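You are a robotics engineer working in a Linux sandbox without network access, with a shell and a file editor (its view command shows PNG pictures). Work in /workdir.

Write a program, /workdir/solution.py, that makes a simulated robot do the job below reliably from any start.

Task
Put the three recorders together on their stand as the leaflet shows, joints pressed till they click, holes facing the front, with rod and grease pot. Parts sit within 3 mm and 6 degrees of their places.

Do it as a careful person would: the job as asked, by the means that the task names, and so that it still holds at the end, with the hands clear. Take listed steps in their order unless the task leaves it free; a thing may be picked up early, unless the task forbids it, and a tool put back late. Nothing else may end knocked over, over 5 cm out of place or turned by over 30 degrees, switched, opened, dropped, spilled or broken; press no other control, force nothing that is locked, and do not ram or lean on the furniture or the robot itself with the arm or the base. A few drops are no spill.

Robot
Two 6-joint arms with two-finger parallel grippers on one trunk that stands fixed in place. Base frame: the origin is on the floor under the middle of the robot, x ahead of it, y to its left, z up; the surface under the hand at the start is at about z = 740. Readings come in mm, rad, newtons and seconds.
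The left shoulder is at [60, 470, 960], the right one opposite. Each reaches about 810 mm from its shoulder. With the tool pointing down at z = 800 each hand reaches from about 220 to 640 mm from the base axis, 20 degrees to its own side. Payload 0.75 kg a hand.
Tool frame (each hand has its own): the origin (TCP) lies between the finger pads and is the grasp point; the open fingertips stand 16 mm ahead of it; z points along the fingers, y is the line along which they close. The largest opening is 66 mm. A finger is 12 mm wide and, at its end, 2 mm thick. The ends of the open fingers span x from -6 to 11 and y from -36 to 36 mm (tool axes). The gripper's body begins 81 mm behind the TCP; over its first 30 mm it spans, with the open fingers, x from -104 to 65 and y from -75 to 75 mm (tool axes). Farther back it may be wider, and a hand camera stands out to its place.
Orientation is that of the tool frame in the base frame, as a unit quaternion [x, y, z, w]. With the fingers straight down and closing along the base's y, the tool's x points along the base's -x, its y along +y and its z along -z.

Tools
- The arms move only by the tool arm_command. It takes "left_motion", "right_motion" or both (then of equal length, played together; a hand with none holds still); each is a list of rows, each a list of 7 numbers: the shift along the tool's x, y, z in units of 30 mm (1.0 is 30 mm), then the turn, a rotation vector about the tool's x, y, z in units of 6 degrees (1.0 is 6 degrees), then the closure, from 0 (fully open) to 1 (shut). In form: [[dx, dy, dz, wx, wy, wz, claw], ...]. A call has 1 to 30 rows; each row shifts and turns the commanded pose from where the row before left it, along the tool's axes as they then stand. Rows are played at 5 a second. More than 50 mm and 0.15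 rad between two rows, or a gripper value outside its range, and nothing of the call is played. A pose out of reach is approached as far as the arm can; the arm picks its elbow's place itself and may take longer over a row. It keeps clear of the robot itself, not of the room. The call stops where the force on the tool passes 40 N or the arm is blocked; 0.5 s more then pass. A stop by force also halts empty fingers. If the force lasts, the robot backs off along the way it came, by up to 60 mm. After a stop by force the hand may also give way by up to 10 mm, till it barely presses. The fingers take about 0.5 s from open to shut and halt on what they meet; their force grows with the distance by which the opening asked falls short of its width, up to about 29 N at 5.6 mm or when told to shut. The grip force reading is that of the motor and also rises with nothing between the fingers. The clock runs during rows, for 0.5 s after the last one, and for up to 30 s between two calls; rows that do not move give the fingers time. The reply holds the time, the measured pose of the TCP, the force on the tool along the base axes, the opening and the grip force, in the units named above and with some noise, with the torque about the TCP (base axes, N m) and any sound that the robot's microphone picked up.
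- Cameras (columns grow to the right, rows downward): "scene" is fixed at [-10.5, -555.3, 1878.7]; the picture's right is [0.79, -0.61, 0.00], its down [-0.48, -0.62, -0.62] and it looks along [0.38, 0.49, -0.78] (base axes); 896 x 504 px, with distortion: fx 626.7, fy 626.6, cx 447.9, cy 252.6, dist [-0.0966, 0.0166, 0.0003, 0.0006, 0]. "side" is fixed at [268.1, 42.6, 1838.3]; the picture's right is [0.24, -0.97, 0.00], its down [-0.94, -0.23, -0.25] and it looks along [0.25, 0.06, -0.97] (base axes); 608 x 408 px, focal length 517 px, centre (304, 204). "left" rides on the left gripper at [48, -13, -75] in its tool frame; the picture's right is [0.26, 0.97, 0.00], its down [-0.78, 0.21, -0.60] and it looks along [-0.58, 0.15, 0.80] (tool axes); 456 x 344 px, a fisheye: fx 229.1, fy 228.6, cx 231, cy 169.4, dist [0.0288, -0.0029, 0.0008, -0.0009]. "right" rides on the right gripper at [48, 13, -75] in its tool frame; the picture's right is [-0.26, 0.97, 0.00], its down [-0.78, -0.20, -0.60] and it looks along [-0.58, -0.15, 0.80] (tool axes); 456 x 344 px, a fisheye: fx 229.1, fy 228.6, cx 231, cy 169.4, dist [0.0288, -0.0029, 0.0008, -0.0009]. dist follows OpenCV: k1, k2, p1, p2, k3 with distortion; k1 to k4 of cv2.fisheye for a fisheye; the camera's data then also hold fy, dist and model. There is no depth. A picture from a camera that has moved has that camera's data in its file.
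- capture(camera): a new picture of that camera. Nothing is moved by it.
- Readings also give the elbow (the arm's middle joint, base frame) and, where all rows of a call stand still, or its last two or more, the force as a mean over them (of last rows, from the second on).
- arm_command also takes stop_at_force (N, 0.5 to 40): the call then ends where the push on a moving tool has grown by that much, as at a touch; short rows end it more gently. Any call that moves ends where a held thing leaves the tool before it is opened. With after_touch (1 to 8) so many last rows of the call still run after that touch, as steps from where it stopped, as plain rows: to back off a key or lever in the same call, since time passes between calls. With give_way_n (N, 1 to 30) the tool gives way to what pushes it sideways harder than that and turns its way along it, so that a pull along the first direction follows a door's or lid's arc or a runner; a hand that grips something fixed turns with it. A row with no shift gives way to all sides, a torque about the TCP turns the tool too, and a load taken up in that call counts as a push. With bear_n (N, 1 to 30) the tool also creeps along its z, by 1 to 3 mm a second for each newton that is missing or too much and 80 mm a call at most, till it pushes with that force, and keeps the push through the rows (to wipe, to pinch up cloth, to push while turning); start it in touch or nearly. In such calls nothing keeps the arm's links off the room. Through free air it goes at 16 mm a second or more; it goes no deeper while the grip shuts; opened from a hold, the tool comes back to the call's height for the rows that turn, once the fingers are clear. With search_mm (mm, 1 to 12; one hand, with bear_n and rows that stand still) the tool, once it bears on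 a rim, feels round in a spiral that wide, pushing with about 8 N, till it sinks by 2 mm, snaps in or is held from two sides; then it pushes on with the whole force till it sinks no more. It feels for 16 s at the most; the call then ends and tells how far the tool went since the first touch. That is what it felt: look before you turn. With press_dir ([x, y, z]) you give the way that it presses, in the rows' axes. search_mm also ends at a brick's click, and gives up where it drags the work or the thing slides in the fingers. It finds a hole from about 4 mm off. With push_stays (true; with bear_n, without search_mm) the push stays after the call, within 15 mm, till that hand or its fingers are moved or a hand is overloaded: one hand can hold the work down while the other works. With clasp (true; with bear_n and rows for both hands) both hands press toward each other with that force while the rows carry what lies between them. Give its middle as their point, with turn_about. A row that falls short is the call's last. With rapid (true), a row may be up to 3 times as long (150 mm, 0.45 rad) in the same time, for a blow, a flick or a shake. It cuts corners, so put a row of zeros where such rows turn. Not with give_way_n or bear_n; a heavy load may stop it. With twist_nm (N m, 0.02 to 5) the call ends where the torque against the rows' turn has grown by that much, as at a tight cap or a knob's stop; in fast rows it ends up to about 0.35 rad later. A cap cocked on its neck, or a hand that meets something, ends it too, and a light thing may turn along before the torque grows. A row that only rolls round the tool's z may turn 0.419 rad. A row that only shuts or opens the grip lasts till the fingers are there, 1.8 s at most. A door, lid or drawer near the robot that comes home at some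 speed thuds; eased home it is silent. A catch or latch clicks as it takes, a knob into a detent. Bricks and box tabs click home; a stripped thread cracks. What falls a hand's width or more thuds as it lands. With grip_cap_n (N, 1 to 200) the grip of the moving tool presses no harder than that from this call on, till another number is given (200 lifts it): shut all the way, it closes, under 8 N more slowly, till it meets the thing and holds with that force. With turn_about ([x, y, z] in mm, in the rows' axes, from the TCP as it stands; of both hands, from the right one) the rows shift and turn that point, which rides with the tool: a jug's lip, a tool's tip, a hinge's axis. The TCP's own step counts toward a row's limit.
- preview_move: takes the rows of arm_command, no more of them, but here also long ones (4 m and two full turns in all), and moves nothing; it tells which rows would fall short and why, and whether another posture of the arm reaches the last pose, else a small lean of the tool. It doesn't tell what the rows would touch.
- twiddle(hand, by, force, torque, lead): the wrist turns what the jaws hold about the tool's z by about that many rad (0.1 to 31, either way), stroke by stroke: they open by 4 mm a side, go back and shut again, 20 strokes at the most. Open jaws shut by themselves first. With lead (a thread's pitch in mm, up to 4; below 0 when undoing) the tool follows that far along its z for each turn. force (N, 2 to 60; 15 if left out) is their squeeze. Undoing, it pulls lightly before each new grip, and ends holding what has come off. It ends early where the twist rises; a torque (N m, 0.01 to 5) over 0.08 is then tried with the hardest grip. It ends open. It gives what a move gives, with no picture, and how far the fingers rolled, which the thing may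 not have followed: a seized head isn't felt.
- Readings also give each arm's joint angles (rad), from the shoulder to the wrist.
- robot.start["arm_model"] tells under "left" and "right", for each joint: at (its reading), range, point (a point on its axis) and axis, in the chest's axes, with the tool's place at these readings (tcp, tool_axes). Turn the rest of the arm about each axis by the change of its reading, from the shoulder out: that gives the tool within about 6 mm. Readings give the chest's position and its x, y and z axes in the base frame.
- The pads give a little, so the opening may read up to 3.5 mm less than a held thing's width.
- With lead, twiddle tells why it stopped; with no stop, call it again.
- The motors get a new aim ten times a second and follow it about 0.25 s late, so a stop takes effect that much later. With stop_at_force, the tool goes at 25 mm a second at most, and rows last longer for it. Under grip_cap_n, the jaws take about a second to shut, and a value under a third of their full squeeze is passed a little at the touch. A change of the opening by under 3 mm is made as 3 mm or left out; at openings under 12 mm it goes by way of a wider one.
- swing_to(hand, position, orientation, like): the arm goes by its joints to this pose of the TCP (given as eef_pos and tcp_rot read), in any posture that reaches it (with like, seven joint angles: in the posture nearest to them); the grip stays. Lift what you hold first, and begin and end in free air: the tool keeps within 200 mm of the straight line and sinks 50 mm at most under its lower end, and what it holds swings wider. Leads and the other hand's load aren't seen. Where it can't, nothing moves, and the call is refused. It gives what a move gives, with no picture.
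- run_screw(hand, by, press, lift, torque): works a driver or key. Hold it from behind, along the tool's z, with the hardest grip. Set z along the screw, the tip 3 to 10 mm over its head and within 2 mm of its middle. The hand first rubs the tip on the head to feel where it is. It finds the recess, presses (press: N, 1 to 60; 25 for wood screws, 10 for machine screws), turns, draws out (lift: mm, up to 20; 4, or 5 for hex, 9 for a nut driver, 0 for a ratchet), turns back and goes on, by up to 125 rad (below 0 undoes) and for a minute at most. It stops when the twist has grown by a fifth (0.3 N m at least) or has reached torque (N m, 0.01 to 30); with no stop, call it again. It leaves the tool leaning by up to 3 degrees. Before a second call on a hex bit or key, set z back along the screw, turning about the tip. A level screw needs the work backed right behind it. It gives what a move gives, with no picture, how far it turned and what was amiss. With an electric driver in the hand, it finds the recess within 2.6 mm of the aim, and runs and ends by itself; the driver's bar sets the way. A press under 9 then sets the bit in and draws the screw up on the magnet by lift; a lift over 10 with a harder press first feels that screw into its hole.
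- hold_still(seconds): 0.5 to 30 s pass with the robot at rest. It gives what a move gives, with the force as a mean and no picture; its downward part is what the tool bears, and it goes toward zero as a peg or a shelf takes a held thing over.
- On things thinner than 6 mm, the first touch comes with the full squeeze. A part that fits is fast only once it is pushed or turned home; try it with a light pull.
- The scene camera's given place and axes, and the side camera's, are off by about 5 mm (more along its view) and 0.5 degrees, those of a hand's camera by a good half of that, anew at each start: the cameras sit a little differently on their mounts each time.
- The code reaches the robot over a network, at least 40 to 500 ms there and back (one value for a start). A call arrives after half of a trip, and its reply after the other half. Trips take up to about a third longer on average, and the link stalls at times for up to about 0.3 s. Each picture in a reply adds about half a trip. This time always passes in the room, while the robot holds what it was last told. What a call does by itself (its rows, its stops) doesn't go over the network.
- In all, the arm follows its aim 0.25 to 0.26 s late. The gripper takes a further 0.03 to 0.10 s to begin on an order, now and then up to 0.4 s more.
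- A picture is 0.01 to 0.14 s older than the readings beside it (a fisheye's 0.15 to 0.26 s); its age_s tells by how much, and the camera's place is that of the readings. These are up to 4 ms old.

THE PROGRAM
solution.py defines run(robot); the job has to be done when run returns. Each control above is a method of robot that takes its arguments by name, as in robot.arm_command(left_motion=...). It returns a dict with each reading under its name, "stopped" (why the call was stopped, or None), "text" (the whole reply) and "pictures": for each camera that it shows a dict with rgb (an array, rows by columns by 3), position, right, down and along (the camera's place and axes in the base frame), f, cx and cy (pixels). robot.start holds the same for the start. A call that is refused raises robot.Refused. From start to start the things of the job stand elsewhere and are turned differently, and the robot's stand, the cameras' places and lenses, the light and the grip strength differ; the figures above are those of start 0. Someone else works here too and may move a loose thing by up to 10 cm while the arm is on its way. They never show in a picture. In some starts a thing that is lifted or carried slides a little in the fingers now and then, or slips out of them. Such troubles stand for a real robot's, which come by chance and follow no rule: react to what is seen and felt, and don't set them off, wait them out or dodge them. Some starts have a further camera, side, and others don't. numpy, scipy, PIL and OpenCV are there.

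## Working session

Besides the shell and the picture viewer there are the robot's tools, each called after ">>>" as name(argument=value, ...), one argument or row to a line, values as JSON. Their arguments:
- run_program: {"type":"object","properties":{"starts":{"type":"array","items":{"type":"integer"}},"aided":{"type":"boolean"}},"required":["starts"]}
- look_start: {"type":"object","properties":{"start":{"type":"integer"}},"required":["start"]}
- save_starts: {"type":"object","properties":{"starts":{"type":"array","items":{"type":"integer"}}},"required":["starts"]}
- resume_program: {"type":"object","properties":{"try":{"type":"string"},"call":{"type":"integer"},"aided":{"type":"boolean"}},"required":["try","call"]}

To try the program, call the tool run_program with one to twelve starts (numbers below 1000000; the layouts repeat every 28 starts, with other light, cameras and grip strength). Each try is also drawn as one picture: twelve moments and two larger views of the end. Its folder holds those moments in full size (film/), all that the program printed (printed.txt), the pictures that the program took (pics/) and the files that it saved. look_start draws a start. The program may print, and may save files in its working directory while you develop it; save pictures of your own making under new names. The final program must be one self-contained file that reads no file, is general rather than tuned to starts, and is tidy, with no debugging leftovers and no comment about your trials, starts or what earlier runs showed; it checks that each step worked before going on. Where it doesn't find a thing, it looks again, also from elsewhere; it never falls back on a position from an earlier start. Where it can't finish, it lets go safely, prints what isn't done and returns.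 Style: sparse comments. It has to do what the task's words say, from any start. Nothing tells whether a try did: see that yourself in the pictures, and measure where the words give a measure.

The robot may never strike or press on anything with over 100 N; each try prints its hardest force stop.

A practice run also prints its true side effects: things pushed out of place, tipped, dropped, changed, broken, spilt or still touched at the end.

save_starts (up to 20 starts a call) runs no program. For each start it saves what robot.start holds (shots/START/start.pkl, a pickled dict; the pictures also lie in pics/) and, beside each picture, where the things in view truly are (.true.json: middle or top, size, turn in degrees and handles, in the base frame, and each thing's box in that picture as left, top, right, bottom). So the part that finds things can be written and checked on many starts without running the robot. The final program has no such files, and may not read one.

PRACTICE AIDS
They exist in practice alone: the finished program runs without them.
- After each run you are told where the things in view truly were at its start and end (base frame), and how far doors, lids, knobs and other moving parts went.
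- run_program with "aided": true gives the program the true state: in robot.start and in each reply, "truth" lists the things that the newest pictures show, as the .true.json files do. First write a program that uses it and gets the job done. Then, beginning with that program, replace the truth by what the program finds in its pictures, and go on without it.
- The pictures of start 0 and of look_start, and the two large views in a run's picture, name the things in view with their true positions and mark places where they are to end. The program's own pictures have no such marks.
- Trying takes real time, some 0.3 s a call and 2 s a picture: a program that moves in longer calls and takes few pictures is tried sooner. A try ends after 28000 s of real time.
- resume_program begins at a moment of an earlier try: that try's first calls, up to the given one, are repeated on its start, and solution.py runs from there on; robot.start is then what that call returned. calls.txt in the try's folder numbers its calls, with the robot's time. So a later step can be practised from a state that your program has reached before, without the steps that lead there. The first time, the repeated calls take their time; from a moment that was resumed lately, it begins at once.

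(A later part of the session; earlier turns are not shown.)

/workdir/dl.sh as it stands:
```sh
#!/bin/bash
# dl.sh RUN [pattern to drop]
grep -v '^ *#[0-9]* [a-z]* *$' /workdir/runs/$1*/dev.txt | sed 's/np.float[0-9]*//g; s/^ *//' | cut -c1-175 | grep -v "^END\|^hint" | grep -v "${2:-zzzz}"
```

View /workdir/runs/017_start13/film.png

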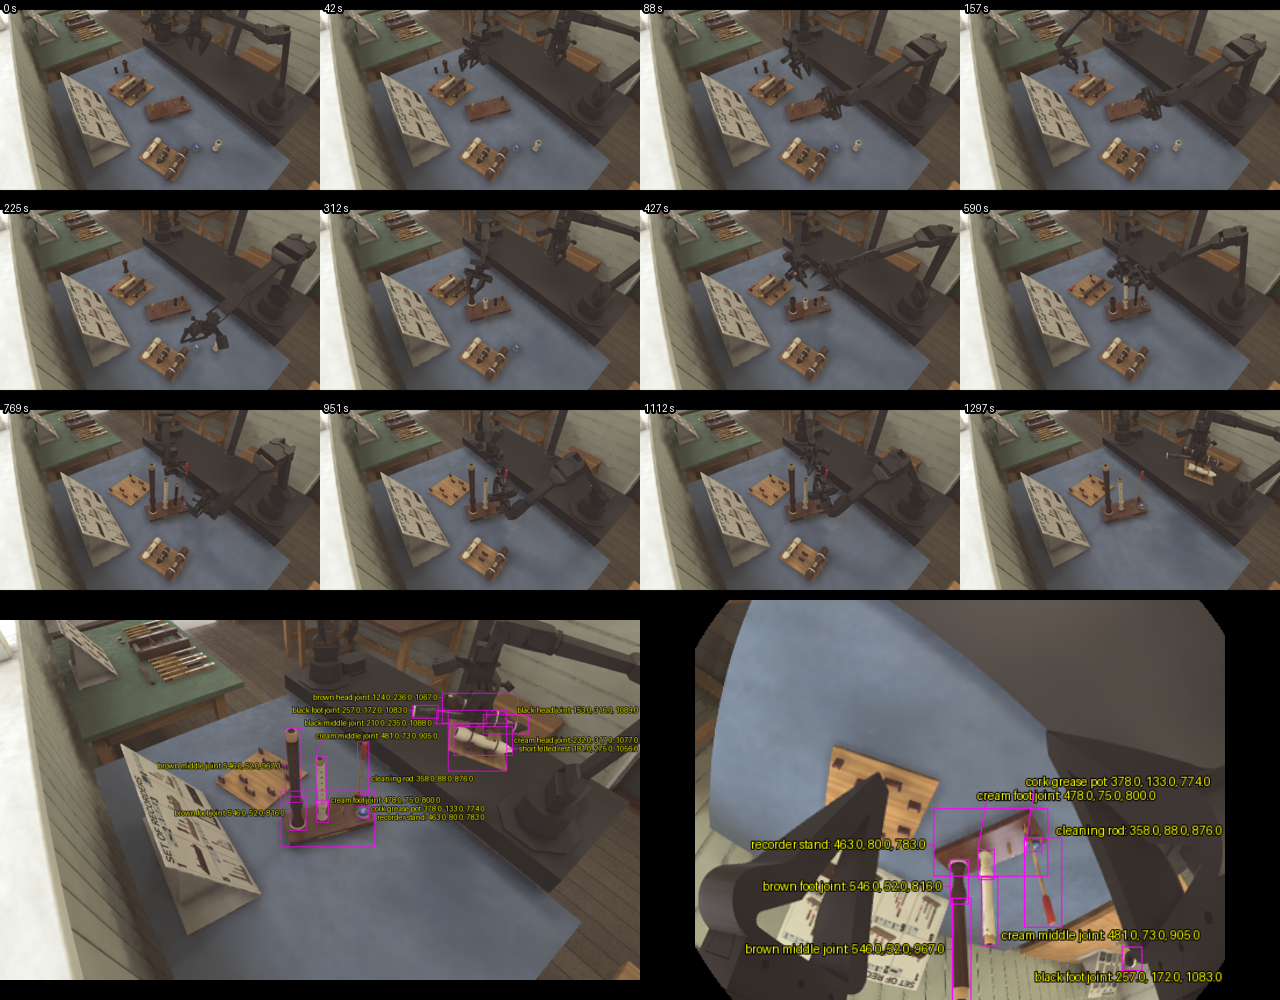

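```bash
cd /workdir; ./dl.sh 017_start13 | awk '/checkpoint rod/{f=1} f' | head -230
```

```text
== checkpoint rod call 469 clock 783.7 cpu 73 [stand [-6.2 -2.2  0.1] tilt 0.0/0 yaw 162.8/163.0] [rod [-0.5 -0.5 -0.6] tilt 0.5/1 yaw -7.4/1.0]
ways l 2.8 l 32.3 r inf r inf r inf
took black head left h 11 tilt -15 off 0.7 gap 20.5 of 24.0
#483 left black head:138/0.9 [black head [ 0.4 -0.4 -0.9] tilt 90.5/90 yaw -70.2/-70.0]
#486 left black head:79/0.9 [black head [ 0.9  0.9 -0.1] tilt 0.8/1 yaw 162.3/163.0]
doubt [0.37 1.04] roll 0.8
#489 right black head:21/1.0 [black head [0.4 1.  0.5] tilt 0.8/0 yaw 162.7/163.0]
doubt [0.36 0.79] roll 0.8
#491 right black head:24/1.0 [black head [ 0.2  0.9 -0.1] tilt 0.7/1 yaw 162.7/163.0]
doubt [0.36 0.71] roll 0.8
#493 right black head:25/1.0 [black head [ 0.4  0.8 -0.3] tilt 0.8/1 yaw 162.8/163.0]
doubt [0.34 0.65] roll 0.8
#495 right black head:30/1.0 [black head [0.1 0.7 0.3] tilt 1.1/1 yaw 162.7/163.0]
doubt [0.34 0.61] roll 0.8
creep -0.2 -0.8 11.5 [2.9, -1.6, -2.5]
creep 0.4 -0.7 9.5 [-1.5, 1.2, 1.5]
creep 0.1 -0.3 4.7 [-2.1, 0.3, 1.8]
creep -0.2 0.6 2.1 [-2.5, 0.7, 1.3]
creep -0.9 0.5 2.1 [1.3, 0.5, 0.5]
creep 0.6 0.0 0.7 [3.2, -1.1, -1.9]
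entered 10.1 of 13.2 [1.05 0.15] [-1.6, 0.4, 5.6]
pressed 9 [] 20.69 -10.4
!! the black head did not go home
#516 left black head:104/0.4 [black head [ -1.7  -1.7 -18.5] tilt 5.5/4 yaw 162.7/161.0]
face black head 0.00 right [166.  80.  33.]
doubt [0.48 1.43] roll 5.2
#519 right black head:47/0.8 [black head [-0.8  0.6 -0.5] tilt 3.0/1 yaw 163.0/162.0]
doubt [0.69 1.6 ] roll 11.4
#524 right black foot:50/0.0 black middle:42/0.0 black head:78/0.9 [black head [-0.5 -0.6  0.2] tilt 0.6/0 yaw 162.8/162.0]
doubt [0.63 0.72] roll 11.4
#526 right black foot:30/0.3 black middle:27/0.3 black head:53/0.9 [black head [-0.9 -0.4 -0. ] tilt 0.9/0 yaw 162.8/162.0]
doubt [0.58 0.62] roll 11.4
#528 right black foot:51/0.3 black middle:23/0.2 black head:45/1.0 [black head [-0.7 -0.6 -0.2] tilt 1.1/0 yaw 162.8/162.0]
doubt [0.55 0.6 ] roll 11.4
creep -0.7 1.2 11.0 [-1.5, 0.3, 0.7]
creep 0.8 0.6 8.3 [-1.1, 0.4, -0.2]
creep 1.5 0.9 5.7 [-3.0, 1.6, 0.5]
creep -0.2 -0.6 2.8 [-2.4, 0.8, 0.9]
entered 6.5 of 13.2 [-0.2  -0.68] [-2.7, 1.1, 1.6]
pressed 13 [] 29.96 -14.6
!! the black head did not go home
#551 left black middle:43/0.0 black head:74/0.4 [black head [  2.2   2.1 -24.7] tilt 3.2/4 yaw 163.0/161.0]
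face black head 0.00 right [160.  85.  20.]
doubt [0.55 1.16] roll 12.5
#556 right black foot:55/0.0 black middle:48/0.0 black head:42/0.5 [black head [  1.9   1.3 -24.8] tilt 1.9/2 yaw 163.3/161.0]
doubt [0.57 0.92] roll 12.5
#558 right black foot:58/0.0 black middle:52/0.0 black head:35/0.8 [black head [  1.8   1.  -24.6] tilt 2.0/2 yaw 163.2/161.0]
doubt [0.58 0.81] roll 12.5
#560 right black foot:27/0.0 black middle:46/0.0 black head:60/0.4 [black head [  1.3   1.  -24.1] tilt 2.5/2 yaw 163.3/161.0]
doubt [0.52 0.74] roll 12.5
#563 right black head:19/0.6 [black head [  0.7   0.2 -24.8] tilt 0.3/3 yaw 162.8/161.0]
doubt [0.52 0.73] roll 12.5
creep -0.3 -0.3 8.3 [-1.8, 1.2, 0.4]
creep -0.1 0.5 6.5 [-2.6, 0.8, 1.1]
creep 0.0 0.5 3.1 [-3.0, 1.6, 0.5]
entered 7.6 of 13.2 [ 1.39 -0.05] [-1.8, 0.3, 0.8]
pressed 4 [] 1.1 -12.1
!! the black head did not go home
#575 left black middle:51/0.0 black head:89/0.6 [black head [ -0.5  -0.7 -24.7] tilt 1.0/3 yaw 163.4/161.0]
face black head 0.00 right [178.  76.  33.]
doubt [0.62 1.15] roll 13.5
#578 right black middle:52/0.0 black head:30/0.7 [black head [  0.8  -0.9 -25.1] tilt 0.8/3 yaw 162.9/161.0]
doubt [0.57 0.85] roll 13.5
#580 right black foot:25/0.2 black middle:49/0.2 black head:28/0.8 [black head [  0.6  -1.1 -25.1] tilt 1.0/3 yaw 162.9/161.0]
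doubt [0.61 0.83] roll 13.5
#582 right black head:59/0.4 [black head [  0.9  -0.6 -25.1] tilt 1.1/3 yaw 162.9/161.0]
doubt [0.47 0.75] roll 13.5
#586 right black foot:58/0.0 black middle:70/0.0 black head:53/0.5 [black head [  1.   -0.7 -25. ] tilt 0.4/3 yaw 162.9/161.0]
doubt [0.5  0.66] roll 13.5
creep 0.6 -1.1 10.2 [1.1, -0.9, -2.0]
creep -0.5 0.1 7.1 [-2.6, 0.9, 0.8]
creep -0.0 -0.2 3.8 [-2.4, 2.0, 1.0]
entered 8.0 of 13.2 [-0.48  0.17] [-2.7, 1.1, 0.9]
pressed 4 [] 1.15 -13.0
!! the black head did not go home
#598 left black middle:52/0.0 black head:91/0.5 [black head [ -1.2  -2.3 -24.5] tilt 0.3/3 yaw 163.1/161.0]
face black head 0.00 right [159.  79.  10.]
doubt [0.75 1.21] roll 14.4
#601 right black foot:49/0.0 black middle:44/0.0 black head:41/0.7 [black head [ -1.   -1.3 -24.3] tilt 0.4/3 yaw 162.9/161.0]
doubt [0.63 0.92] roll 14.4
#603 right black middle:34/0.0 black head:33/0.7 [black head [ -0.7  -1.3 -24.5] tilt 0.4/3 yaw 162.9/161.0]
doubt [0.67 0.86] roll 14.4
#605 right black foot:47/0.0 black middle:54/0.0 black head:32/0.6 [black head [ -0.5  -1.3 -24.4] tilt 0.7/3 yaw 162.8/160.0]
doubt [0.69 0.83] roll 14.4
#607 right cream foot:38/0.2 black foot:56/0.0 black middle:60/0.0 black head:83/0.5 [black head [ -1.3  -1.2 -24.6] tilt 1.1/3 yaw 162.7/160.0]
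doubt [0.72 0.76] roll 14.4
creep 0.1 1.6 9.6 [-1.4, 1.3, 0.5]
creep 0.1 -0.7 6.6 [1.9, -0.4, -2.4]
creep -1.1 -0.4 4.3 [0.1, -0.9, 0.0]
creep 0.3 -0.3 1.9 [1.5, -0.8, -0.1]
entered 5.8 of 13.2 [1.36 0.24] [-1.7, 1.4, 1.5]
pressed 5 [] 1.18 -13.8
!! the black head did not go home
#621 left black middle:52/0.0 black head:55/0.4 [black head [ -0.8  -1.2 -24.8] tilt 0.4/2 yaw 162.9/161.0]
face black head 0.04 right [143.  70.  27.]
doubt [0.76 2.64] roll 15.3
#624 right black foot:55/0.0 black middle:67/0.0 black head:76/0.4 [black head [ -0.8  -1.5 -25.2] tilt 3.1/1 yaw 163.0/161.0]
doubt [0.73 1.11] roll 15.3
#627 right black head:77/0.6 [black head [ -0.6   0.1 -25.6] tilt 0.1/2 yaw 162.8/161.0]
doubt [0.52 0.94] roll 15.3
#631 right black head:39/0.6 [black head [  0.    0.3 -25.3] tilt 0.7/2 yaw 163.1/161.0]
doubt [0.49 0.91] roll 15.3
#634 right black foot:60/0.0 black middle:47/0.2 black head:45/0.5 [black head [  0.8   1.7 -25.3] tilt 0.7/2 yaw 162.5/161.0]
doubt [0.62 0.79] roll 15.3
creep -0.4 -1.4 8.9 [-0.6, 0.2, -0.3]
creep 0.2 0.1 4.7 [1.5, 0.5, -0.1]
creep 0.6 -0.2 0.5 [-3.1, 2.0, 0.7]
creep 0.2 0.1 5.4 [0.9, -0.7, -2.5]
creep -0.9 0.3 4.4 [-0.9, 0.3, -0.3]
creep -0.4 -0.2 3.3 [0.1, 0.0, 1.2]
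entered 7.6 of 13.2 [0.82 0.67] [-2.7, 0.6, 0.7]
pressed 5 [] 1.31 -15.5
!! the black head did not go home
#650 left black head:70/0.5 [black head [ -0.2   1.8 -27.3] tilt 3.1/1 yaw 163.5/161.0]
face black head 0.00 right [139.  73.  41.]
doubt [0.53 1.58] roll 16.1
#653 right black foot:49/0.0 black middle:47/0.0 black head:57/0.4 [black head [  0.8   0.3 -26.4] tilt 0.2/2 yaw 162.8/161.0]
doubt [0.54 1.11] roll 16.1
#655 right black foot:49/0.0 black middle:25/0.0 black head:45/0.5 [black head [  0.7  -0.3 -26.1] tilt 1.5/2 yaw 162.8/161.0]
doubt [0.56 1.02] roll 16.1
#657 right black foot:58/0.0 black middle:61/0.0 black head:53/0.5 [black head [  0.9  -0.2 -25.9] tilt 1.2/3 yaw 162.7/161.0]
doubt [0.5  0.85] roll 16.1
#659 right black foot:52/0.1 black head:52/0.5 [black head [  0.9  -0.2 -25.9] tilt 1.3/3 yaw 162.8/161.0]
doubt [0.42 0.84] roll 16.1
creep -1.6 -0.7 10.3 [-1.2, 0.8, 0.3]
creep 0.5 -0.6 7.7 [3.5, -1.5, -3.4]
creep 0.3 -0.2 4.9 [-2.7, 1.1, 1.4]
creep -1.1 -0.0 0.8 [-3.3, 1.0, 0.8]
creep -0.9 0.4 7.5 [2.6, -1.6, -3.1]
creep 1.0 0.4 2.7 [0.8, -0.8, 1.0]
creep 0.3 0.3 2.0 [-1.1, 0.4, 0.4]
entered 9.8 of 13.2 [-0.97  0.11] [-2.8, 0.3, 1.0]
pressed 4 [] 0.72 -10.4
!! the black head did not go home
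#675 left black middle:58/0.0 black head:78/0.5 [black head [  1.    1.8 -26.6] tilt 5.7/1 yaw 163.4/161.0]
face black head 0.02 right [178.  72.  45.]
doubt [0.51 1.45] roll 16.9
#678 right black foot:30/0.0 black middle:26/0.1 black head:22/0.5 [black head [  1.5   1.8 -26.4] tilt 0.2/6 yaw 163.0/160.0]
doubt [0.58 1.37] roll 16.9
#681 right black head:26/0.6 [black head [  1.2  -2.2 -41.9] tilt 3.8/6 yaw 163.1/160.0]
doubt [1.32 2.84] roll 19.8
#684 right black foot:47/0.0 black middle:30/0.1 black head:30/0.8 [black head [  1.5   0.3 -42.4] tilt 1.7/3 yaw 162.5/160.0]
doubt [1.26 1.94] roll 19.8
#688 right black foot:49/0.0 black middle:81/0.0 black head:30/0.4 [black head [  2.9  -2.6 -42.5] tilt 2.6/3 yaw 161.1/160.0]
doubt [0.69 1.14] roll 19.7
creep -0.8 0.5 8.9 [2.8, -2.6, -2.7]
creep 0.3 -0.2 6.1 [0.6, -0.6, -0.7]
creep 0.9 -0.4 3.2 [-1.3, 0.8, 1.6]
creep -0.3 -0.1 3.2 [-2.2, 1.4, 0.9]
entered 6.3 of 13.2 [0.12 0.24] [-2.3, 1.9, 0.7]
pressed 4 [] 0.75 -10.7
!! the black head did not go home
#702 left black middle:57/0.0 black head:90/0.5 [black head [ -0.8  -3.9 -43.1] tilt 3.2/2 yaw 163.1/162.0]
face black head 0.03 right [156.  73.  32.]
doubt [0.87 1.05] roll 20.4
#707 right black middle:25/0.0 black head:25/0.5 [black head [ -1.5  -5.  -42.6] tilt 0.9/3 yaw 162.4/161.0]
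doubt [0.82 1.08] roll 20.4
#709 right black head:26/0.4 [black head [ -1.4  -4.9 -42.6] tilt 1.0/3 yaw 162.4/161.0]
doubt [0.82 1.08] roll 20.4
#711 right black foot:66/0.2 black head:7/0.0 [black head [ -1.3  -5.  -42.6] tilt 1.0/3 yaw 162.5/161.0]
doubt [0.73 1.04] roll 20.4
#713 right black middle:27/0.0 black head:5/1.0 [black head [ -1.   -4.9 -42.6] tilt 1.1/3 yaw 162.4/162.0]
doubt [0.73 1.07] roll 20.4
creep -1.2 -0.4 10.6 [-1.4, 0.9, 0.4]
creep 0.8 0.2 6.2 [3.0, -0.8, -3.2]
creep 1.4 0.1 5.8 [-3.2, 1.5, 1.0]
creep -0.1 0.1 0.9 [-3.3, 1.1, 1.2]
entered 8.3 of 13.2 [0.03 0.32] [-1.5, 1.6, 0.8]
pressed 4 [] 1.26 -13.6
!! the black head did not go home
#726 left black middle:43/0.2 black head:90/0.5 [black head [ -0.5  -4.2 -41.6] tilt 10.6/2 yaw 162.2/162.0]
face black head 0.00 right [116. 101.  -2.]
doubt [0.7  0.94] roll 21.0
#730 right black foot:36/0.1 black middle:26/0.0 black head:16/0.6 [black head [  3.6   3.4 -42.2] tilt 1.1/9 yaw 162.7/162.0]
doubt [0.65 0.93] roll 21.0
#733 right black middle:22/0.0 black head:29/0.6 [black head [  2.9   3.7 -42.5] tilt 0.3/7 yaw 163.1/163.0]
doubt [0.58 0.88] roll 21.0
#736 right black foot:24/0.1 black middle:60/0.3 black head:29/0.7 [black head [  2.4   4.3 -42.2] tilt 6.6/7 yaw 163.1/163.0]
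doubt [0.96 1.7 ] roll 23.4
#740 right black foot:64/0.1 black head:59/0.6 [black head [ -0.1  -1.  -42.6] tilt 1.5/1 yaw 162.7/163.0]
doubt [0.85 1.16] roll 23.4
creep 0.2 -0.4 9.2 [-2.4, 1.2, 0.5]
creep 0.6 0.2 7.0 [-1.7, 1.3, 1.0]
creep -0.2 0.3 3.3 [-2.4, 0.6, 0.9]
entered 7.8 of 13.2 [0.03 0.06] [-2.8, 0.7, 1.1]
pressed 5 [] 0.65 -14.2
!! the black head did not go home
#754 left black middle:43/0.3 black head:76/0.6 [black head [ -1.8  -4.1 -42.2] tilt 2.0/1 yaw 162.9/163.0]
face black head 0.00 right [131.  90.   6.]
doubt [0.83 1.36] roll 23.9
#757 right black foot:48/0.0 black middle:42/0.1 black head:22/0.6 [black head [ -1.2  -4.6 -42.6] tilt 0.7/2 yaw 162.9/163.0]
doubt [0.96 1.45] roll 23.9
#761 right black foot:55/0.0 black middle:68/0.0 black head:45/0.7 [black head [ -0.9  -4.  -42.8] tilt 0.6/2 yaw 162.9/163.0]
doubt [0.86 1.37] roll 23.9
#763 right black middle:85/0.0 black head:58/0.7 [black head [ -0.7  -3.3 -42.9] tilt 1.3/2 yaw 162.8/163.0]
doubt [0.8 1.1] roll 23.9
#765 right black foot:55/0.0 black middle:76/0.0 black head:30/0.6 [black head [ -1.7  -3.4 -43. ] tilt 1.5/2 yaw 162.8/163.0]
doubt [0.75 1.06] roll 23.9
creep -1.4 -1.0 10.3 [-0.4, -0.1, 0.3]
creep 0.5 -0.7 7.9 [3.5, -1.8, -2.5]
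creep 0.2 -0.1 5.3 [-2.6, 1.6, 0.2]
creep 0.3 -0.1 1.5 [-2.3, 1.6, 0.9]
entered 8.8 of 13.2 [-0.32 -0.03] [-1.2, 0.6, 0.7]
pressed 4 [] 1.19 -12.5
!! the black head did not go home
#778 left black middle:47/0.2 black head:91/0.5 [black head [ -1.6  -3.6 -42.7] tilt 0.3/0 yaw 162.5/163.0]
face black head 0.00 right [155.  78.  41.]
doubt [0.78 1.2 ] roll 24.4
#783 right black foot:52/0.0 black middle:56/0.1 black head:29/0.4 [black head [ -1.7  -3.2 -42.9] tilt 0.3/0 yaw 162.8/163.0]
doubt [0.8  1.17] roll 24.4
#785 right black foot:50/0.0 black middle:60/0.3 black head:22/0.9 [black head [ -1.7  -3.1 -42.8] tilt 0.5/0 yaw 162.9/163.0]
doubt [0.77 1.1 ] roll 24.4
#787 right black middle:27/0.1 black head:20/0.6 [black head [ -1.3  -2.7 -43. ] tilt 0.8/0 yaw 162.9/163.0]
doubt [0.76 1.09] roll 24.4
#789 right black head:40/0.7 [black head [ -2.   -2.6 -43.1] tilt 0.9/0 yaw 162.8/163.0]
doubt [0.7  0.92] roll 24.4
creep 0.0 -0.7 10.1 [2.9, -2.0, -3.1]
creep 0.8 0.4 7.8 [-0.7, 1.2, 1.6]
creep 0.9 0.5 4.5 [-2.8, 1.7, 0.6]
creep -0.1 0.4 0.3 [-2.1, 1.0, -0.1]
entered 7.1 of 13.2 [-0.51  0.33] [-2.6, -0.2, -0.4]
pressed 4 [] 0.63 -11.2
!! the black head did not go home
!! gave up on the black head
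#804 left black head:132/0.4 [black head [-16.5 -21.6   2.3] tilt 90.2/97 yaw -71.6/-71.0]
recheck brown head -0.09
recheck cream head -0.05
recheck black head -0.13
locate left black head 0.17 [562.22 276.78] 110 62 0.47 was -0.13 33
#812 left brown head:65/0.0 cream head:134/0.0 black head:105/0.3
```

```bash
cd /workdir; cat src/k_job.py
```

```text
from j_watch import *

# ---------------------------------------------------------------- the job

SIZES = ("black", "cream", "brown")
ORDER = [c + " foot" for c in SIZES] + ["pot"] + [c + " middle" for c in SIZES] + ["rod"] + [c + " head" for c in SIZES]


class Job(Watch):

    def __init__(self, robot):
        super().__init__(robot)
        self.grasps = {self.things[name]: Grasps(self.things[name]) for name in ORDER}
        self.done = []

    def seat(self, thing):
        """What thing goes on, its place there, and how deep it enters."""
        stand = self.stand.pose
        if thing.kind == "foot":
            return self.stand, stand @ shift(PEGS[thing.colour][0], 0, STAND_TOP), PEGS[thing.colour][2] - STAND_TOP
        if thing.kind == "pot":
            return self.stand, stand @ shift(*RING, STAND_TOP), 6.0
        if thing.kind == "rod":
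            return self.stand, stand @ shift(*SOCKET, STAND_TOP), 38.0
        below = self.things[thing.colour + (" foot" if thing.kind == "middle" else " middle")]
        depth = (LOW_TENON if thing.kind == "middle" else TOP_TENON) * SCALES[thing.colour][0]
        return below, pose(stand[:3, :3], apply(below.pose, EZ * (below.length - depth))), depth

    def placings(self, arm, thing):
        """The cost of setting thing on its seat with each of its grasps."""
        grasps = self.grasps[thing]
        _, place, depth = self.seat(thing)
        cost = berths(self.world, arm, thing, place, grasps.poses, grasps.opening, depth + 20)[0] + grasps.cost
        if thing.kind == "foot":
            return np.minimum(cost, grasps.any_way_round(cost) + 4)
        return cost if thing.colour in SIZES else grasps.any_way_round(cost)

    def best(self, cost, n):
        order = np.argsort(cost + self.rng.uniform(0, 1.0, len(cost)))[:n]
        return order[np.isfinite(cost[order])]

    def exchange(self, thing, giver, holds, hold_cost, cost):
        """The best hand-over from one of holds to a grasp of the other hand: (cost, hold, grasp, postures)."""
        grasps = self.grasps[thing]
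        i, j = (a.ravel() for a in np.meshgrid(self.best(hold_cost, 30), self.best(cost, 2400 // min(len(holds), 30))))
        if len(i):
            spare = apart(holds[i], grasps.poses[j], grasps.opening)
            total = np.where(spare > 1.5, hold_cost[i] + cost[j] + 4 * short_of(spare, 10, 8) ** 2, np.inf)
            for k in self.best(total, 8):
                extra, q = meeting(self.world, thing, {giver.name: holds[i[k]], self.other(giver).name: grasps.poses[j[k]]}, self.rng)
                if q:
                    return total[k] + extra, i[k], j[k], q
        return np.inf, None, None, None

    def choose_pick(self, thing):
        grasps, ways = self.grasps[thing], []
        placing = {arm: self.placings(arm, thing) for arm in self.arms.values()}
        for arm in self.arms.values():
            cost, q = berths(self.world, arm, thing, thing.pose, grasps.poses, grasps.opening, 45)
            cost = cost + self.rng.uniform(0, 0.3, len(cost))
            direct = cost + placing[arm]
            cost = cost + grasps.cost
            ways.append((direct.min(), arm, direct.argmin(), q))
            relay = thing.stands and thing.pose[2, 2] > 0.9
            ways.append((cost.min() + (7 if relay else 30), arm, cost.argmin(), q))
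            if direct.min() > 5 and not relay:
                total, k, _, _ = self.exchange(thing, arm, grasps.poses, cost, placing[self.other(arm)])
                ways.append((total + 4, arm, k, q))
        trace("ways", *[f"{w[1].name[0]} {w[0]:.1f}" for w in ways])
        cost, arm, k, q = min(ways, key=lambda way: way[0])
        if not np.isfinite(cost):
            raise Trouble(f"no hand can reach the {thing.name}")
        return arm, k, q[1, k]

    def hold(self, arm, thing):
        """Note that thing now sits between the arm's fingers."""
        L = inv(arm.pose) @ thing.pose
        axis = L[:3, 2]
        pinch = L[:3, 3] - axis * (L[:3, 3] @ axis) if abs(axis[2]) < 0.9 else L[:3, 3] - axis * L[2, 3] / axis[2]
        R = rot(np.cross(axis, unit(axis * (1, 0, 1))))
        roll = self.world.doubt(thing, arm, thing.pose)[5, 5]
        self.world.put(thing, arm, pose(R, pinch * (1, 0, 1) - R @ pinch) @ L, np.r_[np.zeros(5), np.sqrt(roll)])
        arm.load, arm.span = thing, arm.gap
        self.unsettle(thing, 1.0)

    def close_in(self, arm, thing, k, before):
        """Bring the open fingers round thing, and shut them."""
        grasps, expected = self.grasps[thing], thing.pose
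        self.go(arm, before)
        self.grip(arm, grasps.opening)
        for back in (BACK_OFF - 8, 0):
            seen = thing in self.look(arm.name)
            change = gap_between(expected, thing.pose) / spread(15, 20) if thing.known else np.ones(6)
            if np.abs(change).max() >= 1 or thing.doubted or thing.parent and thing.parent.solids and thing.parent.doubted:
                raise Trouble(f"the {thing.name} is not where it was")
            T = thing.pose @ grasps.poses[k]
            if back:
                self.settle(arm, T @ shift(z=-back), within=1.5, tries=2)
        if not seen:
            trace("UNSEEN", thing.name)
        if self.glide(arm, T, 0.4):
            self.glide(arm, arm.pose @ shift(z=-BACK_OFF))
            raise Trouble(f"the hand met something at the {thing.name}")
        off = self.settle(arm, T)
        self.grip(arm, 0)
        width = girth(thing, grasps.height[k])
        trace("took", thing.name, arm.name, "h %.0f tilt %.0f off %.1f gap %.1f of %.1f" % (grasps.height[k], grasps.tilt[k], off, arm.gap, width))
        if not max(width - 7, 0.25 * width) < arm.gap < width + 3:
            self.let_go(arm, thing)
            self.world.loosen(thing, spread(3, 1))
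            raise Trouble(f"the fingers missed the {thing.name}")

    def let_go(self, arm, thing):
        arm.load = None
        self.grip(arm, self.grasps[thing].opening)
        self.glide(arm, arm.pose @ shift(z=-BACK_OFF), 0.5)
        self.grip(arm, OPENING)

    def pick(self, thing):
        if thing.parent is None and thing.home is None or thing.fallen:
            arm = self.overlook(thing.middle)
            if arm:
                self.look(arm.name)
            self.review()
            if thing.colour in SIZES and thing.pose[2, 2] > 0.9:
                self.gauge(thing, 3 * DEG)
        self.review()
        self.world.loosen(thing, spread(0.5, 0.2))
        arm, k, before = self.choose_pick(thing)
        self.close_in(arm, thing, k, before)
        thing.home = thing.pose
        self.hold(arm, thing)
        self.glide(arm, moved(arm.pose, EZ * 45), 0.4)
        self.look(arm.name)

    def hand_over(self, thing, k, q):
        giver = thing.parent
        taker = self.other(giver)
        self.go(giver, q[giver.name][0])
        self.unsettle(thing, 1.0)
        self.look(giver.name)
        self.close_in(taker, thing, k, q[taker.name][1])
        self.hold(taker, thing)
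        self.let_go(giver, thing)
        self.look(giver.name)
        self.look(taker.name)

    def approach(self, thing):
        """The best way to set thing on its seat from the present grasp: cost, turn about the seat and posture above it."""
        _, place, depth = self.seat(thing)
        angles = wrap(np.arange(1 if thing.kind in ("middle", "head") else 36) * 10 * DEG)
        cost, q = berths(self.world, thing.parent, thing, place @ turn(2, angles), inv(thing.local)[None], self.grasps[thing].opening, depth + 14)
        if thing.kind == "foot":
            cost = cost + 3 * (angles != 0) + np.abs(angles) / 2
        k = cost.argmin()
        return cost[k], turn(2, angles[k]), q[2, k]

    def regrasp(self, thing, urge):
        """Pass thing to the other hand, over the table if it can stand, unless its grasp will do. Returns whether it was passed."""
        grasps, giver, direct = self.grasps[thing], thing.parent, self.approach(thing)[0]
        if direct < 7 + urge:
            return False
        onward = self.placings(self.other(giver), thing)
        if thing.stands:
            cost, place, above = self.stopover(thing, onward)
            trace("relay", thing.name, "direct %.1f over %.1f" % (direct, cost))
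            if np.isfinite(direct) and direct < cost + 2 + urge:
                return False
            if np.isfinite(cost):
                self.set_down(thing, place, above)
                return True
        held = (giver, inv(thing.local)[None], np.zeros(1))
        cost, _, k, q = self.exchange(thing, *held, onward)
        trace("regrasp", thing.name, "direct %.1f over %.1f" % (direct, cost))
        if direct < cost + 4 + urge:
            return False
        if q is None:
            back = grasps.poses[self.best(self.placings(giver, thing), 12)]
            some = self.best(grasps.cost, 300)
            i, j = (a.ravel() for a in np.meshgrid(np.arange(len(back)), some))
            cost = np.full(len(grasps.cost), np.inf)
            if len(back):
                room = apart(back[i], grasps.poses[j], grasps.opening).reshape(len(some), -1)
                cost[some] = grasps.cost[some] + 6 * np.mean(room < 8, 1)
            _, _, k, q = self.exchange(thing, *held, cost)
        if q is None:
            self.put_back(thing)
        else:
            self.hand_over(thing, k, q)
        return True

    def free_places(self, thing, resting):
        """Places for a held thing to rest on the table like this: costs, places and postures above them."""
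        x, y, yaw, roll = self.rng.uniform((290, -400, -np.pi, -np.pi), (680, 600, np.pi, np.pi), (3000, 4)).T
        arm, places = thing.parent, flat(x, y, TABLE_Z, yaw) @ resting @ turn(2, roll)
        free = clearance(places, load_balls(thing, np.eye(4)), Room(self.world, arm, alone=True).scene, floor=False)
        places, free = places[free > 20], free[free > 20]
        cost, q = berths(self.world, arm, thing, places, inv(thing.local)[None], self.grasps[thing].opening, 45)
        return cost + 3 * short_of(free, FAR, 20), places, q[2]

    def stopover(self, thing, onward):
        """Where to stand a held thing so that the other hand can take it on: cost, place and posture above it."""
        taker, grasps = self.other(thing.parent), self.grasps[thing]
        cost, places, above = self.free_places(thing, np.eye(4))
        reach = np.linalg.norm(places[:, :3, 3] - taker.chain.base[:3, 3], axis=1)
        ways = [(cost[k] + (berths(self.world, taker, thing, places[k], grasps.poses, grasps.opening, 45)[0] + onward).min(), k)
                for k in self.best(cost + np.maximum(reach - 620, 0) / 15, 12)]
        total, k = min(ways, default=(np.inf, None))
        return (total, places[k], above[k]) if ways else (total, None, None)

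    def put_back(self, thing):
        """Put a held thing where it came from, or else on a free spot of the table."""
        cost, q = berths(self.world, thing.parent, thing, thing.home[None], inv(thing.local)[None], self.grasps[thing].opening, 45)
        ways = [(cost, thing.home[None], q[2])]
        for resting in [np.eye(4)] * thing.stands + [shift(0, -thing.length / 2, thing.radius) @ LYING]:
            ways.append(self.free_places(thing, resting))
        for cost, places, above in ways:
            for k in self.best(cost, 1):
                thing.fallen = True
                return self.set_down(thing, places[k], above[k])
        raise Trouble(f"no place to put down the {thing.name}")

    def set_down(self, thing, place, above):
        arm = thing.parent
        self.go(arm, above)
        self.unsettle(thing, 1.0)
        self.look(arm.name)
        self.glide(arm, moved(place, 6 * EZ) @ inv(thing.local), 0.3)
        self.settle(arm, moved(place, 3 * EZ) @ inv(thing.local), within=1.5, tries=2)
        self.glide(arm, moved(place, -1 * EZ) @ inv(thing.local), 0.15)
        doubt = spread((2, 2, 0.1), (0.1, 0.1, 5)) if place[2, 2] > 0.99 else spread(3, 3)
        self.world.put(thing, None, pose(place[:3, :3], (*thing.pose[:2, 3], place[2, 3])), doubt)
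        self.let_go(arm, thing)
        self.look(arm.name)

    def observe(self, thing, base, point):
        """Have the free hand look at point, where thing is about to meet base."""
        arm = self.other(thing.parent)
        prior = self.world.doubt(thing, base, pose(p=point))[:2, :2]
        cost, q, C = viewpoints(self.world, arm, point, (110, 330), (5, 45), 22, self.rng, 2000, above=(0, 22))
        if not len(q):
            return
        sight = point - C[:, :3, 3]
        distance = np.linalg.norm(sight, axis=1)
        across = unit(np.cross(sight, EZ))[:, :2] / (0.15 + distance / 500)[:, None]
        left = np.trace(np.linalg.inv(np.linalg.inv(prior) + across[:, :, None] * across[:, None]), axis1=1, axis2=2)
        score = 6 * np.sqrt(left / np.trace(prior)) + 0.3 * cost + distance / 150 + 0.3 * np.abs(q - arm.q).max(1)
        points = point + np.array([(x, y, z) for x, y in ((6, 0), (-6, 0), (0, 6), (0, -6)) for z in (-30, -12, 10, 25, 50)])
        order = np.argsort(score)[:40]
        score = [score[k] - 5 * in_sight(self.world, arm, q[k], points, thing.radius + 12).mean() for k in order]
        self.travel(arm, q[order[np.argmin(score)]])
        self.look(arm.name)

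    def line_up(self, thing):
        """Bring thing just above its seat. Returns its place."""
        arm, expected = thing.parent, self.stand.pose
        cost, around, above = self.approach(thing)

        def check():
            if self.stand.doubted or np.abs(gap_between(expected, self.stand.pose) / spread(8, 5)).max() > 1:
                raise Trouble("the stand is not where it was")

        self.go(arm, above)
        self.unsettle(thing, 1.5)
        self.world.loosen(self.seat(thing)[0], spread((0.3, 0.3, 0), 0))
        self.look(arm.name)
        check()
        if thing.kind in ("middle", "head") or thing.kind == "foot" and thing.belief is None and around[0, 0] == 1:
            found = self.gauge(thing, 1.4 * DEG)
            check()
            if not found or abs(wrap(yaw_of(thing.pose) - yaw_of(expected))) > 25 * DEG:
                raise Trouble(f"the {thing.name} faces another way")
        for k in range(5):
            base, place, depth = self.seat(thing)
            self.settle(arm, place @ around @ shift(z=depth + 10) @ inv(thing.local), thing.local[:3, 3], within=2.5)
            mouth = apply(place, EZ * (depth + 3))
            doubt = np.sqrt(np.linalg.eigvalsh(self.world.doubt(thing, base, pose(p=mouth))[:2, :2]))
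            trace("doubt", doubt, "roll %.1f" % (self.roll_doubt(thing) / DEG))
            if k and doubt[1] < 0.5 or k == 4:
                break
            self.observe(thing, base, mouth)
            check()
        return place @ around

    def insert(self, thing):
        arm, place = thing.parent, self.line_up(thing)
        base, _, depth = self.seat(thing)

        def at(z):
            return place @ shift(z=z) @ inv(thing.local)

        def height():
            return apply(inv(place), thing.pose[:3, 3])[2]

        self.heard.clear()
        for k in range(16):
            x, y, z = apply(inv(place), thing.pose[:3, 3])
            trace("creep %.1f %.1f %.1f" % (x, y, z - depth), self.reply[arm.name + "_force"])
            lower = z - 3
            if z < depth + 4.5:
                if np.hypot(x, y) < 0.5 + 0.04 * k:
                    break
                lower = z - 0.7 if z > depth + 1.8 else depth + 7
            self.play(arm, self.postures(arm, at(lower)[None])[1:])
        self.glide(arm, at(max(depth - 6, 0)), 0.15)
        trace("entered %.1f of %.1f" % (height(), depth), apply(inv(place), thing.pose[:3, 3])[:2], self.reply[arm.name + "_force"])
        if thing.kind in ("middle", "head"):
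            if depth > 13 and height() < depth - 3:
                self.glide(arm, at(5), 0.15)
            for k in range(14):
                force = self.reply.get(arm.name + "_mean force", EZ)[2]
                if "snap" in str(self.heard) or force > 33 or height() < -10 or k > 3 and height() > depth - 2:
                    break
                self.bear(arm, at(height()), 3)
            trace("pressed", k, self.heard, force, "%.1f" % height())
            seated = "snap" in str(self.heard)
        else:
            if height() > depth - 3:
                self.bear(arm, at(height()), 3)
            if height() < depth - 3:
                self.glide(arm, at(-0.5), 0.25)
                for _ in range(2):
                    if height() > 1.0:
                        self.bear(arm, at(height() - 1), 2)
            trace("lowered %.1f" % height(), self.reply[arm.name + "_force"])
            seated = height() < 3
        self.relax(arm)
        if not seated:
            self.glide(arm, moved(arm.pose, EZ * (depth + 14 - height())), 0.25)
            self.unsettle(thing, 2.0)
            raise Trouble(f"the {thing.name} did not go home")
        self.seated(thing)
        self.let_go(arm, thing)
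        self.look(arm.name)

    def seated(self, thing):
        base, place, _ = self.seat(thing)
        roll = np.sqrt(self.world.doubt(thing, self.stand, thing.pose)[5, 5] + (2 * DEG) ** 2)
        local = flat(*apply(inv(base.pose), place[:3, 3]), yaw_of(inv(base.pose) @ thing.pose))
        self.world.put(thing, base, local, np.r_[spread((0.6, 0.6, 0.2) if base is self.stand else 0.2, 0.3)[:5], roll])
        self.world.loosen(self.stand, spread((0.3, 0.3, 0), (0, 0, 0.1)))
        if base is not self.stand:
            self.world.loosen(self.things[thing.colour + " foot"], spread((0.5, 0.5, 0), (0.3, 0.3, 2)))
        self.done.append(thing)

    def swivel(self, parts, by):
        """Turn what stands on a peg, as far towards by as a hand can in one go."""
        for by in [by / n for n in (1, 2, 4) if n == 1 or abs(by / n) > 10 * DEG]:
            ways = [(cost.min(), arm, part, cost.argmin(), q) for arm in self.free_arms() for part in parts
                    for cost, q in [turnings(self.world, arm, parts, part, self.grasps[part], by)]]
            cost, arm, part, k, q = min(ways, key=lambda way: way[0])
            if cost < 9:
                break
        trace("swivel", part.name, "by %.1f cost %.1f" % (by / DEG, cost))
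        if not np.isfinite(cost):
            raise Trouble(f"no hand can turn the {part.name}")
        self.close_in(arm, part, k, q[k])
        before, axis = arm.pose, pose(p=parts[0].pose[:3, 3])
        poses = axis @ turn(2, np.linspace(0, by, int(abs(by) / 0.05) + 2)) @ inv(axis) @ before
        try:
            self.follow(arm, self.postures(arm, poses), 0.4)
            self.settle(arm, poses[-1], within=0.5, tries=2)
        finally:
            turned = yaw_of(arm.pose @ inv(before))
            trace("turned %.1f" % (turned / DEG))
            parts[0].local = parts[0].local @ turn(2, turned)
            self.world.loosen(parts[0], spread((0.6, 0.6, 0), (0.1, 0.1, 2 + abs(turned))))
            self.let_go(arm, part)
        self.look(arm.name)

    def askew(self, parts):
        return wrap(np.array([yaw_of(part.pose) for part in parts]) - yaw_of(self.stand.pose))

    def trim(self, colour):
        """Turn a recorder, as far as it is built, until its holes face the front."""
        parts = [thing for thing in self.done if thing.colour == colour]
        for _ in range(12):
            try:
                self.review()
                found = all([self.gauge(part, 1.2 * DEG) for part in parts])
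                off = self.askew(parts)
                by = -(off.max() + off.min()) / 2
                trace("askew", colour, off / DEG, found, [round(self.roll_doubt(p) / DEG, 1) for p in parts])
                if found and (abs(by) < 1.5 * DEG or np.abs(off).max() < (2.2 if len(parts) < 3 else 3) * DEG):
                    return
                self.swivel(parts, by if found or abs(by) > 20 * DEG else 60 * DEG)
            except Trouble as trouble:
                print(trouble)

    def install(self, thing):
        for attempt in range(12):
            try:
                self.review()
                if thing.parent not in self.arms.values():
                    self.pick(thing)
                if not self.regrasp(thing, 2 * attempt):
                    self.insert(thing)
            except Trouble as trouble:
                print(trouble)
            if thing in self.done:
                return
        raise Trouble(f"gave up on the {thing.name}")

    def assemble(self):
        for name in ORDER:
            thing = self.things[name]
            if thing not in self.done:
                self.install(thing)
                if thing.colour in SIZES:
                    self.trim(thing.colour)
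                self.checkpoint(name)

    def withdraw(self):
        """Put down what the hands still hold, and take them clear."""
        for arm in self.arms.values():
            try:
                if arm.load is not None:
                    self.put_back(arm.load)
            except Trouble as trouble:
                print(trouble)
        for arm in list(self.arms.values()) * 2:
            try:
                self.park(arm)
            except Trouble as trouble:
                print(trouble)

    def report(self):
        left = [name for name in ORDER if self.things[name] not in self.done]
        crooked = [t.name for t in self.done if t.colour in SIZES and (t.belief is not None or abs(self.askew([t])[0]) > 6 * DEG)]
        if left:
            print("Not in place:", ", ".join(left))
        if crooked:
            print("Holes not facing the front:", ", ".join(crooked))
        if not left and not crooked:
            print("All three recorders, the rod and the pot are in place.")


def run(robot):
    job = Job(robot)
    try:
        job.survey()
        job.assemble()
    except Trouble as trouble:
        print(trouble)
    job.withdraw()
    job.report()
```

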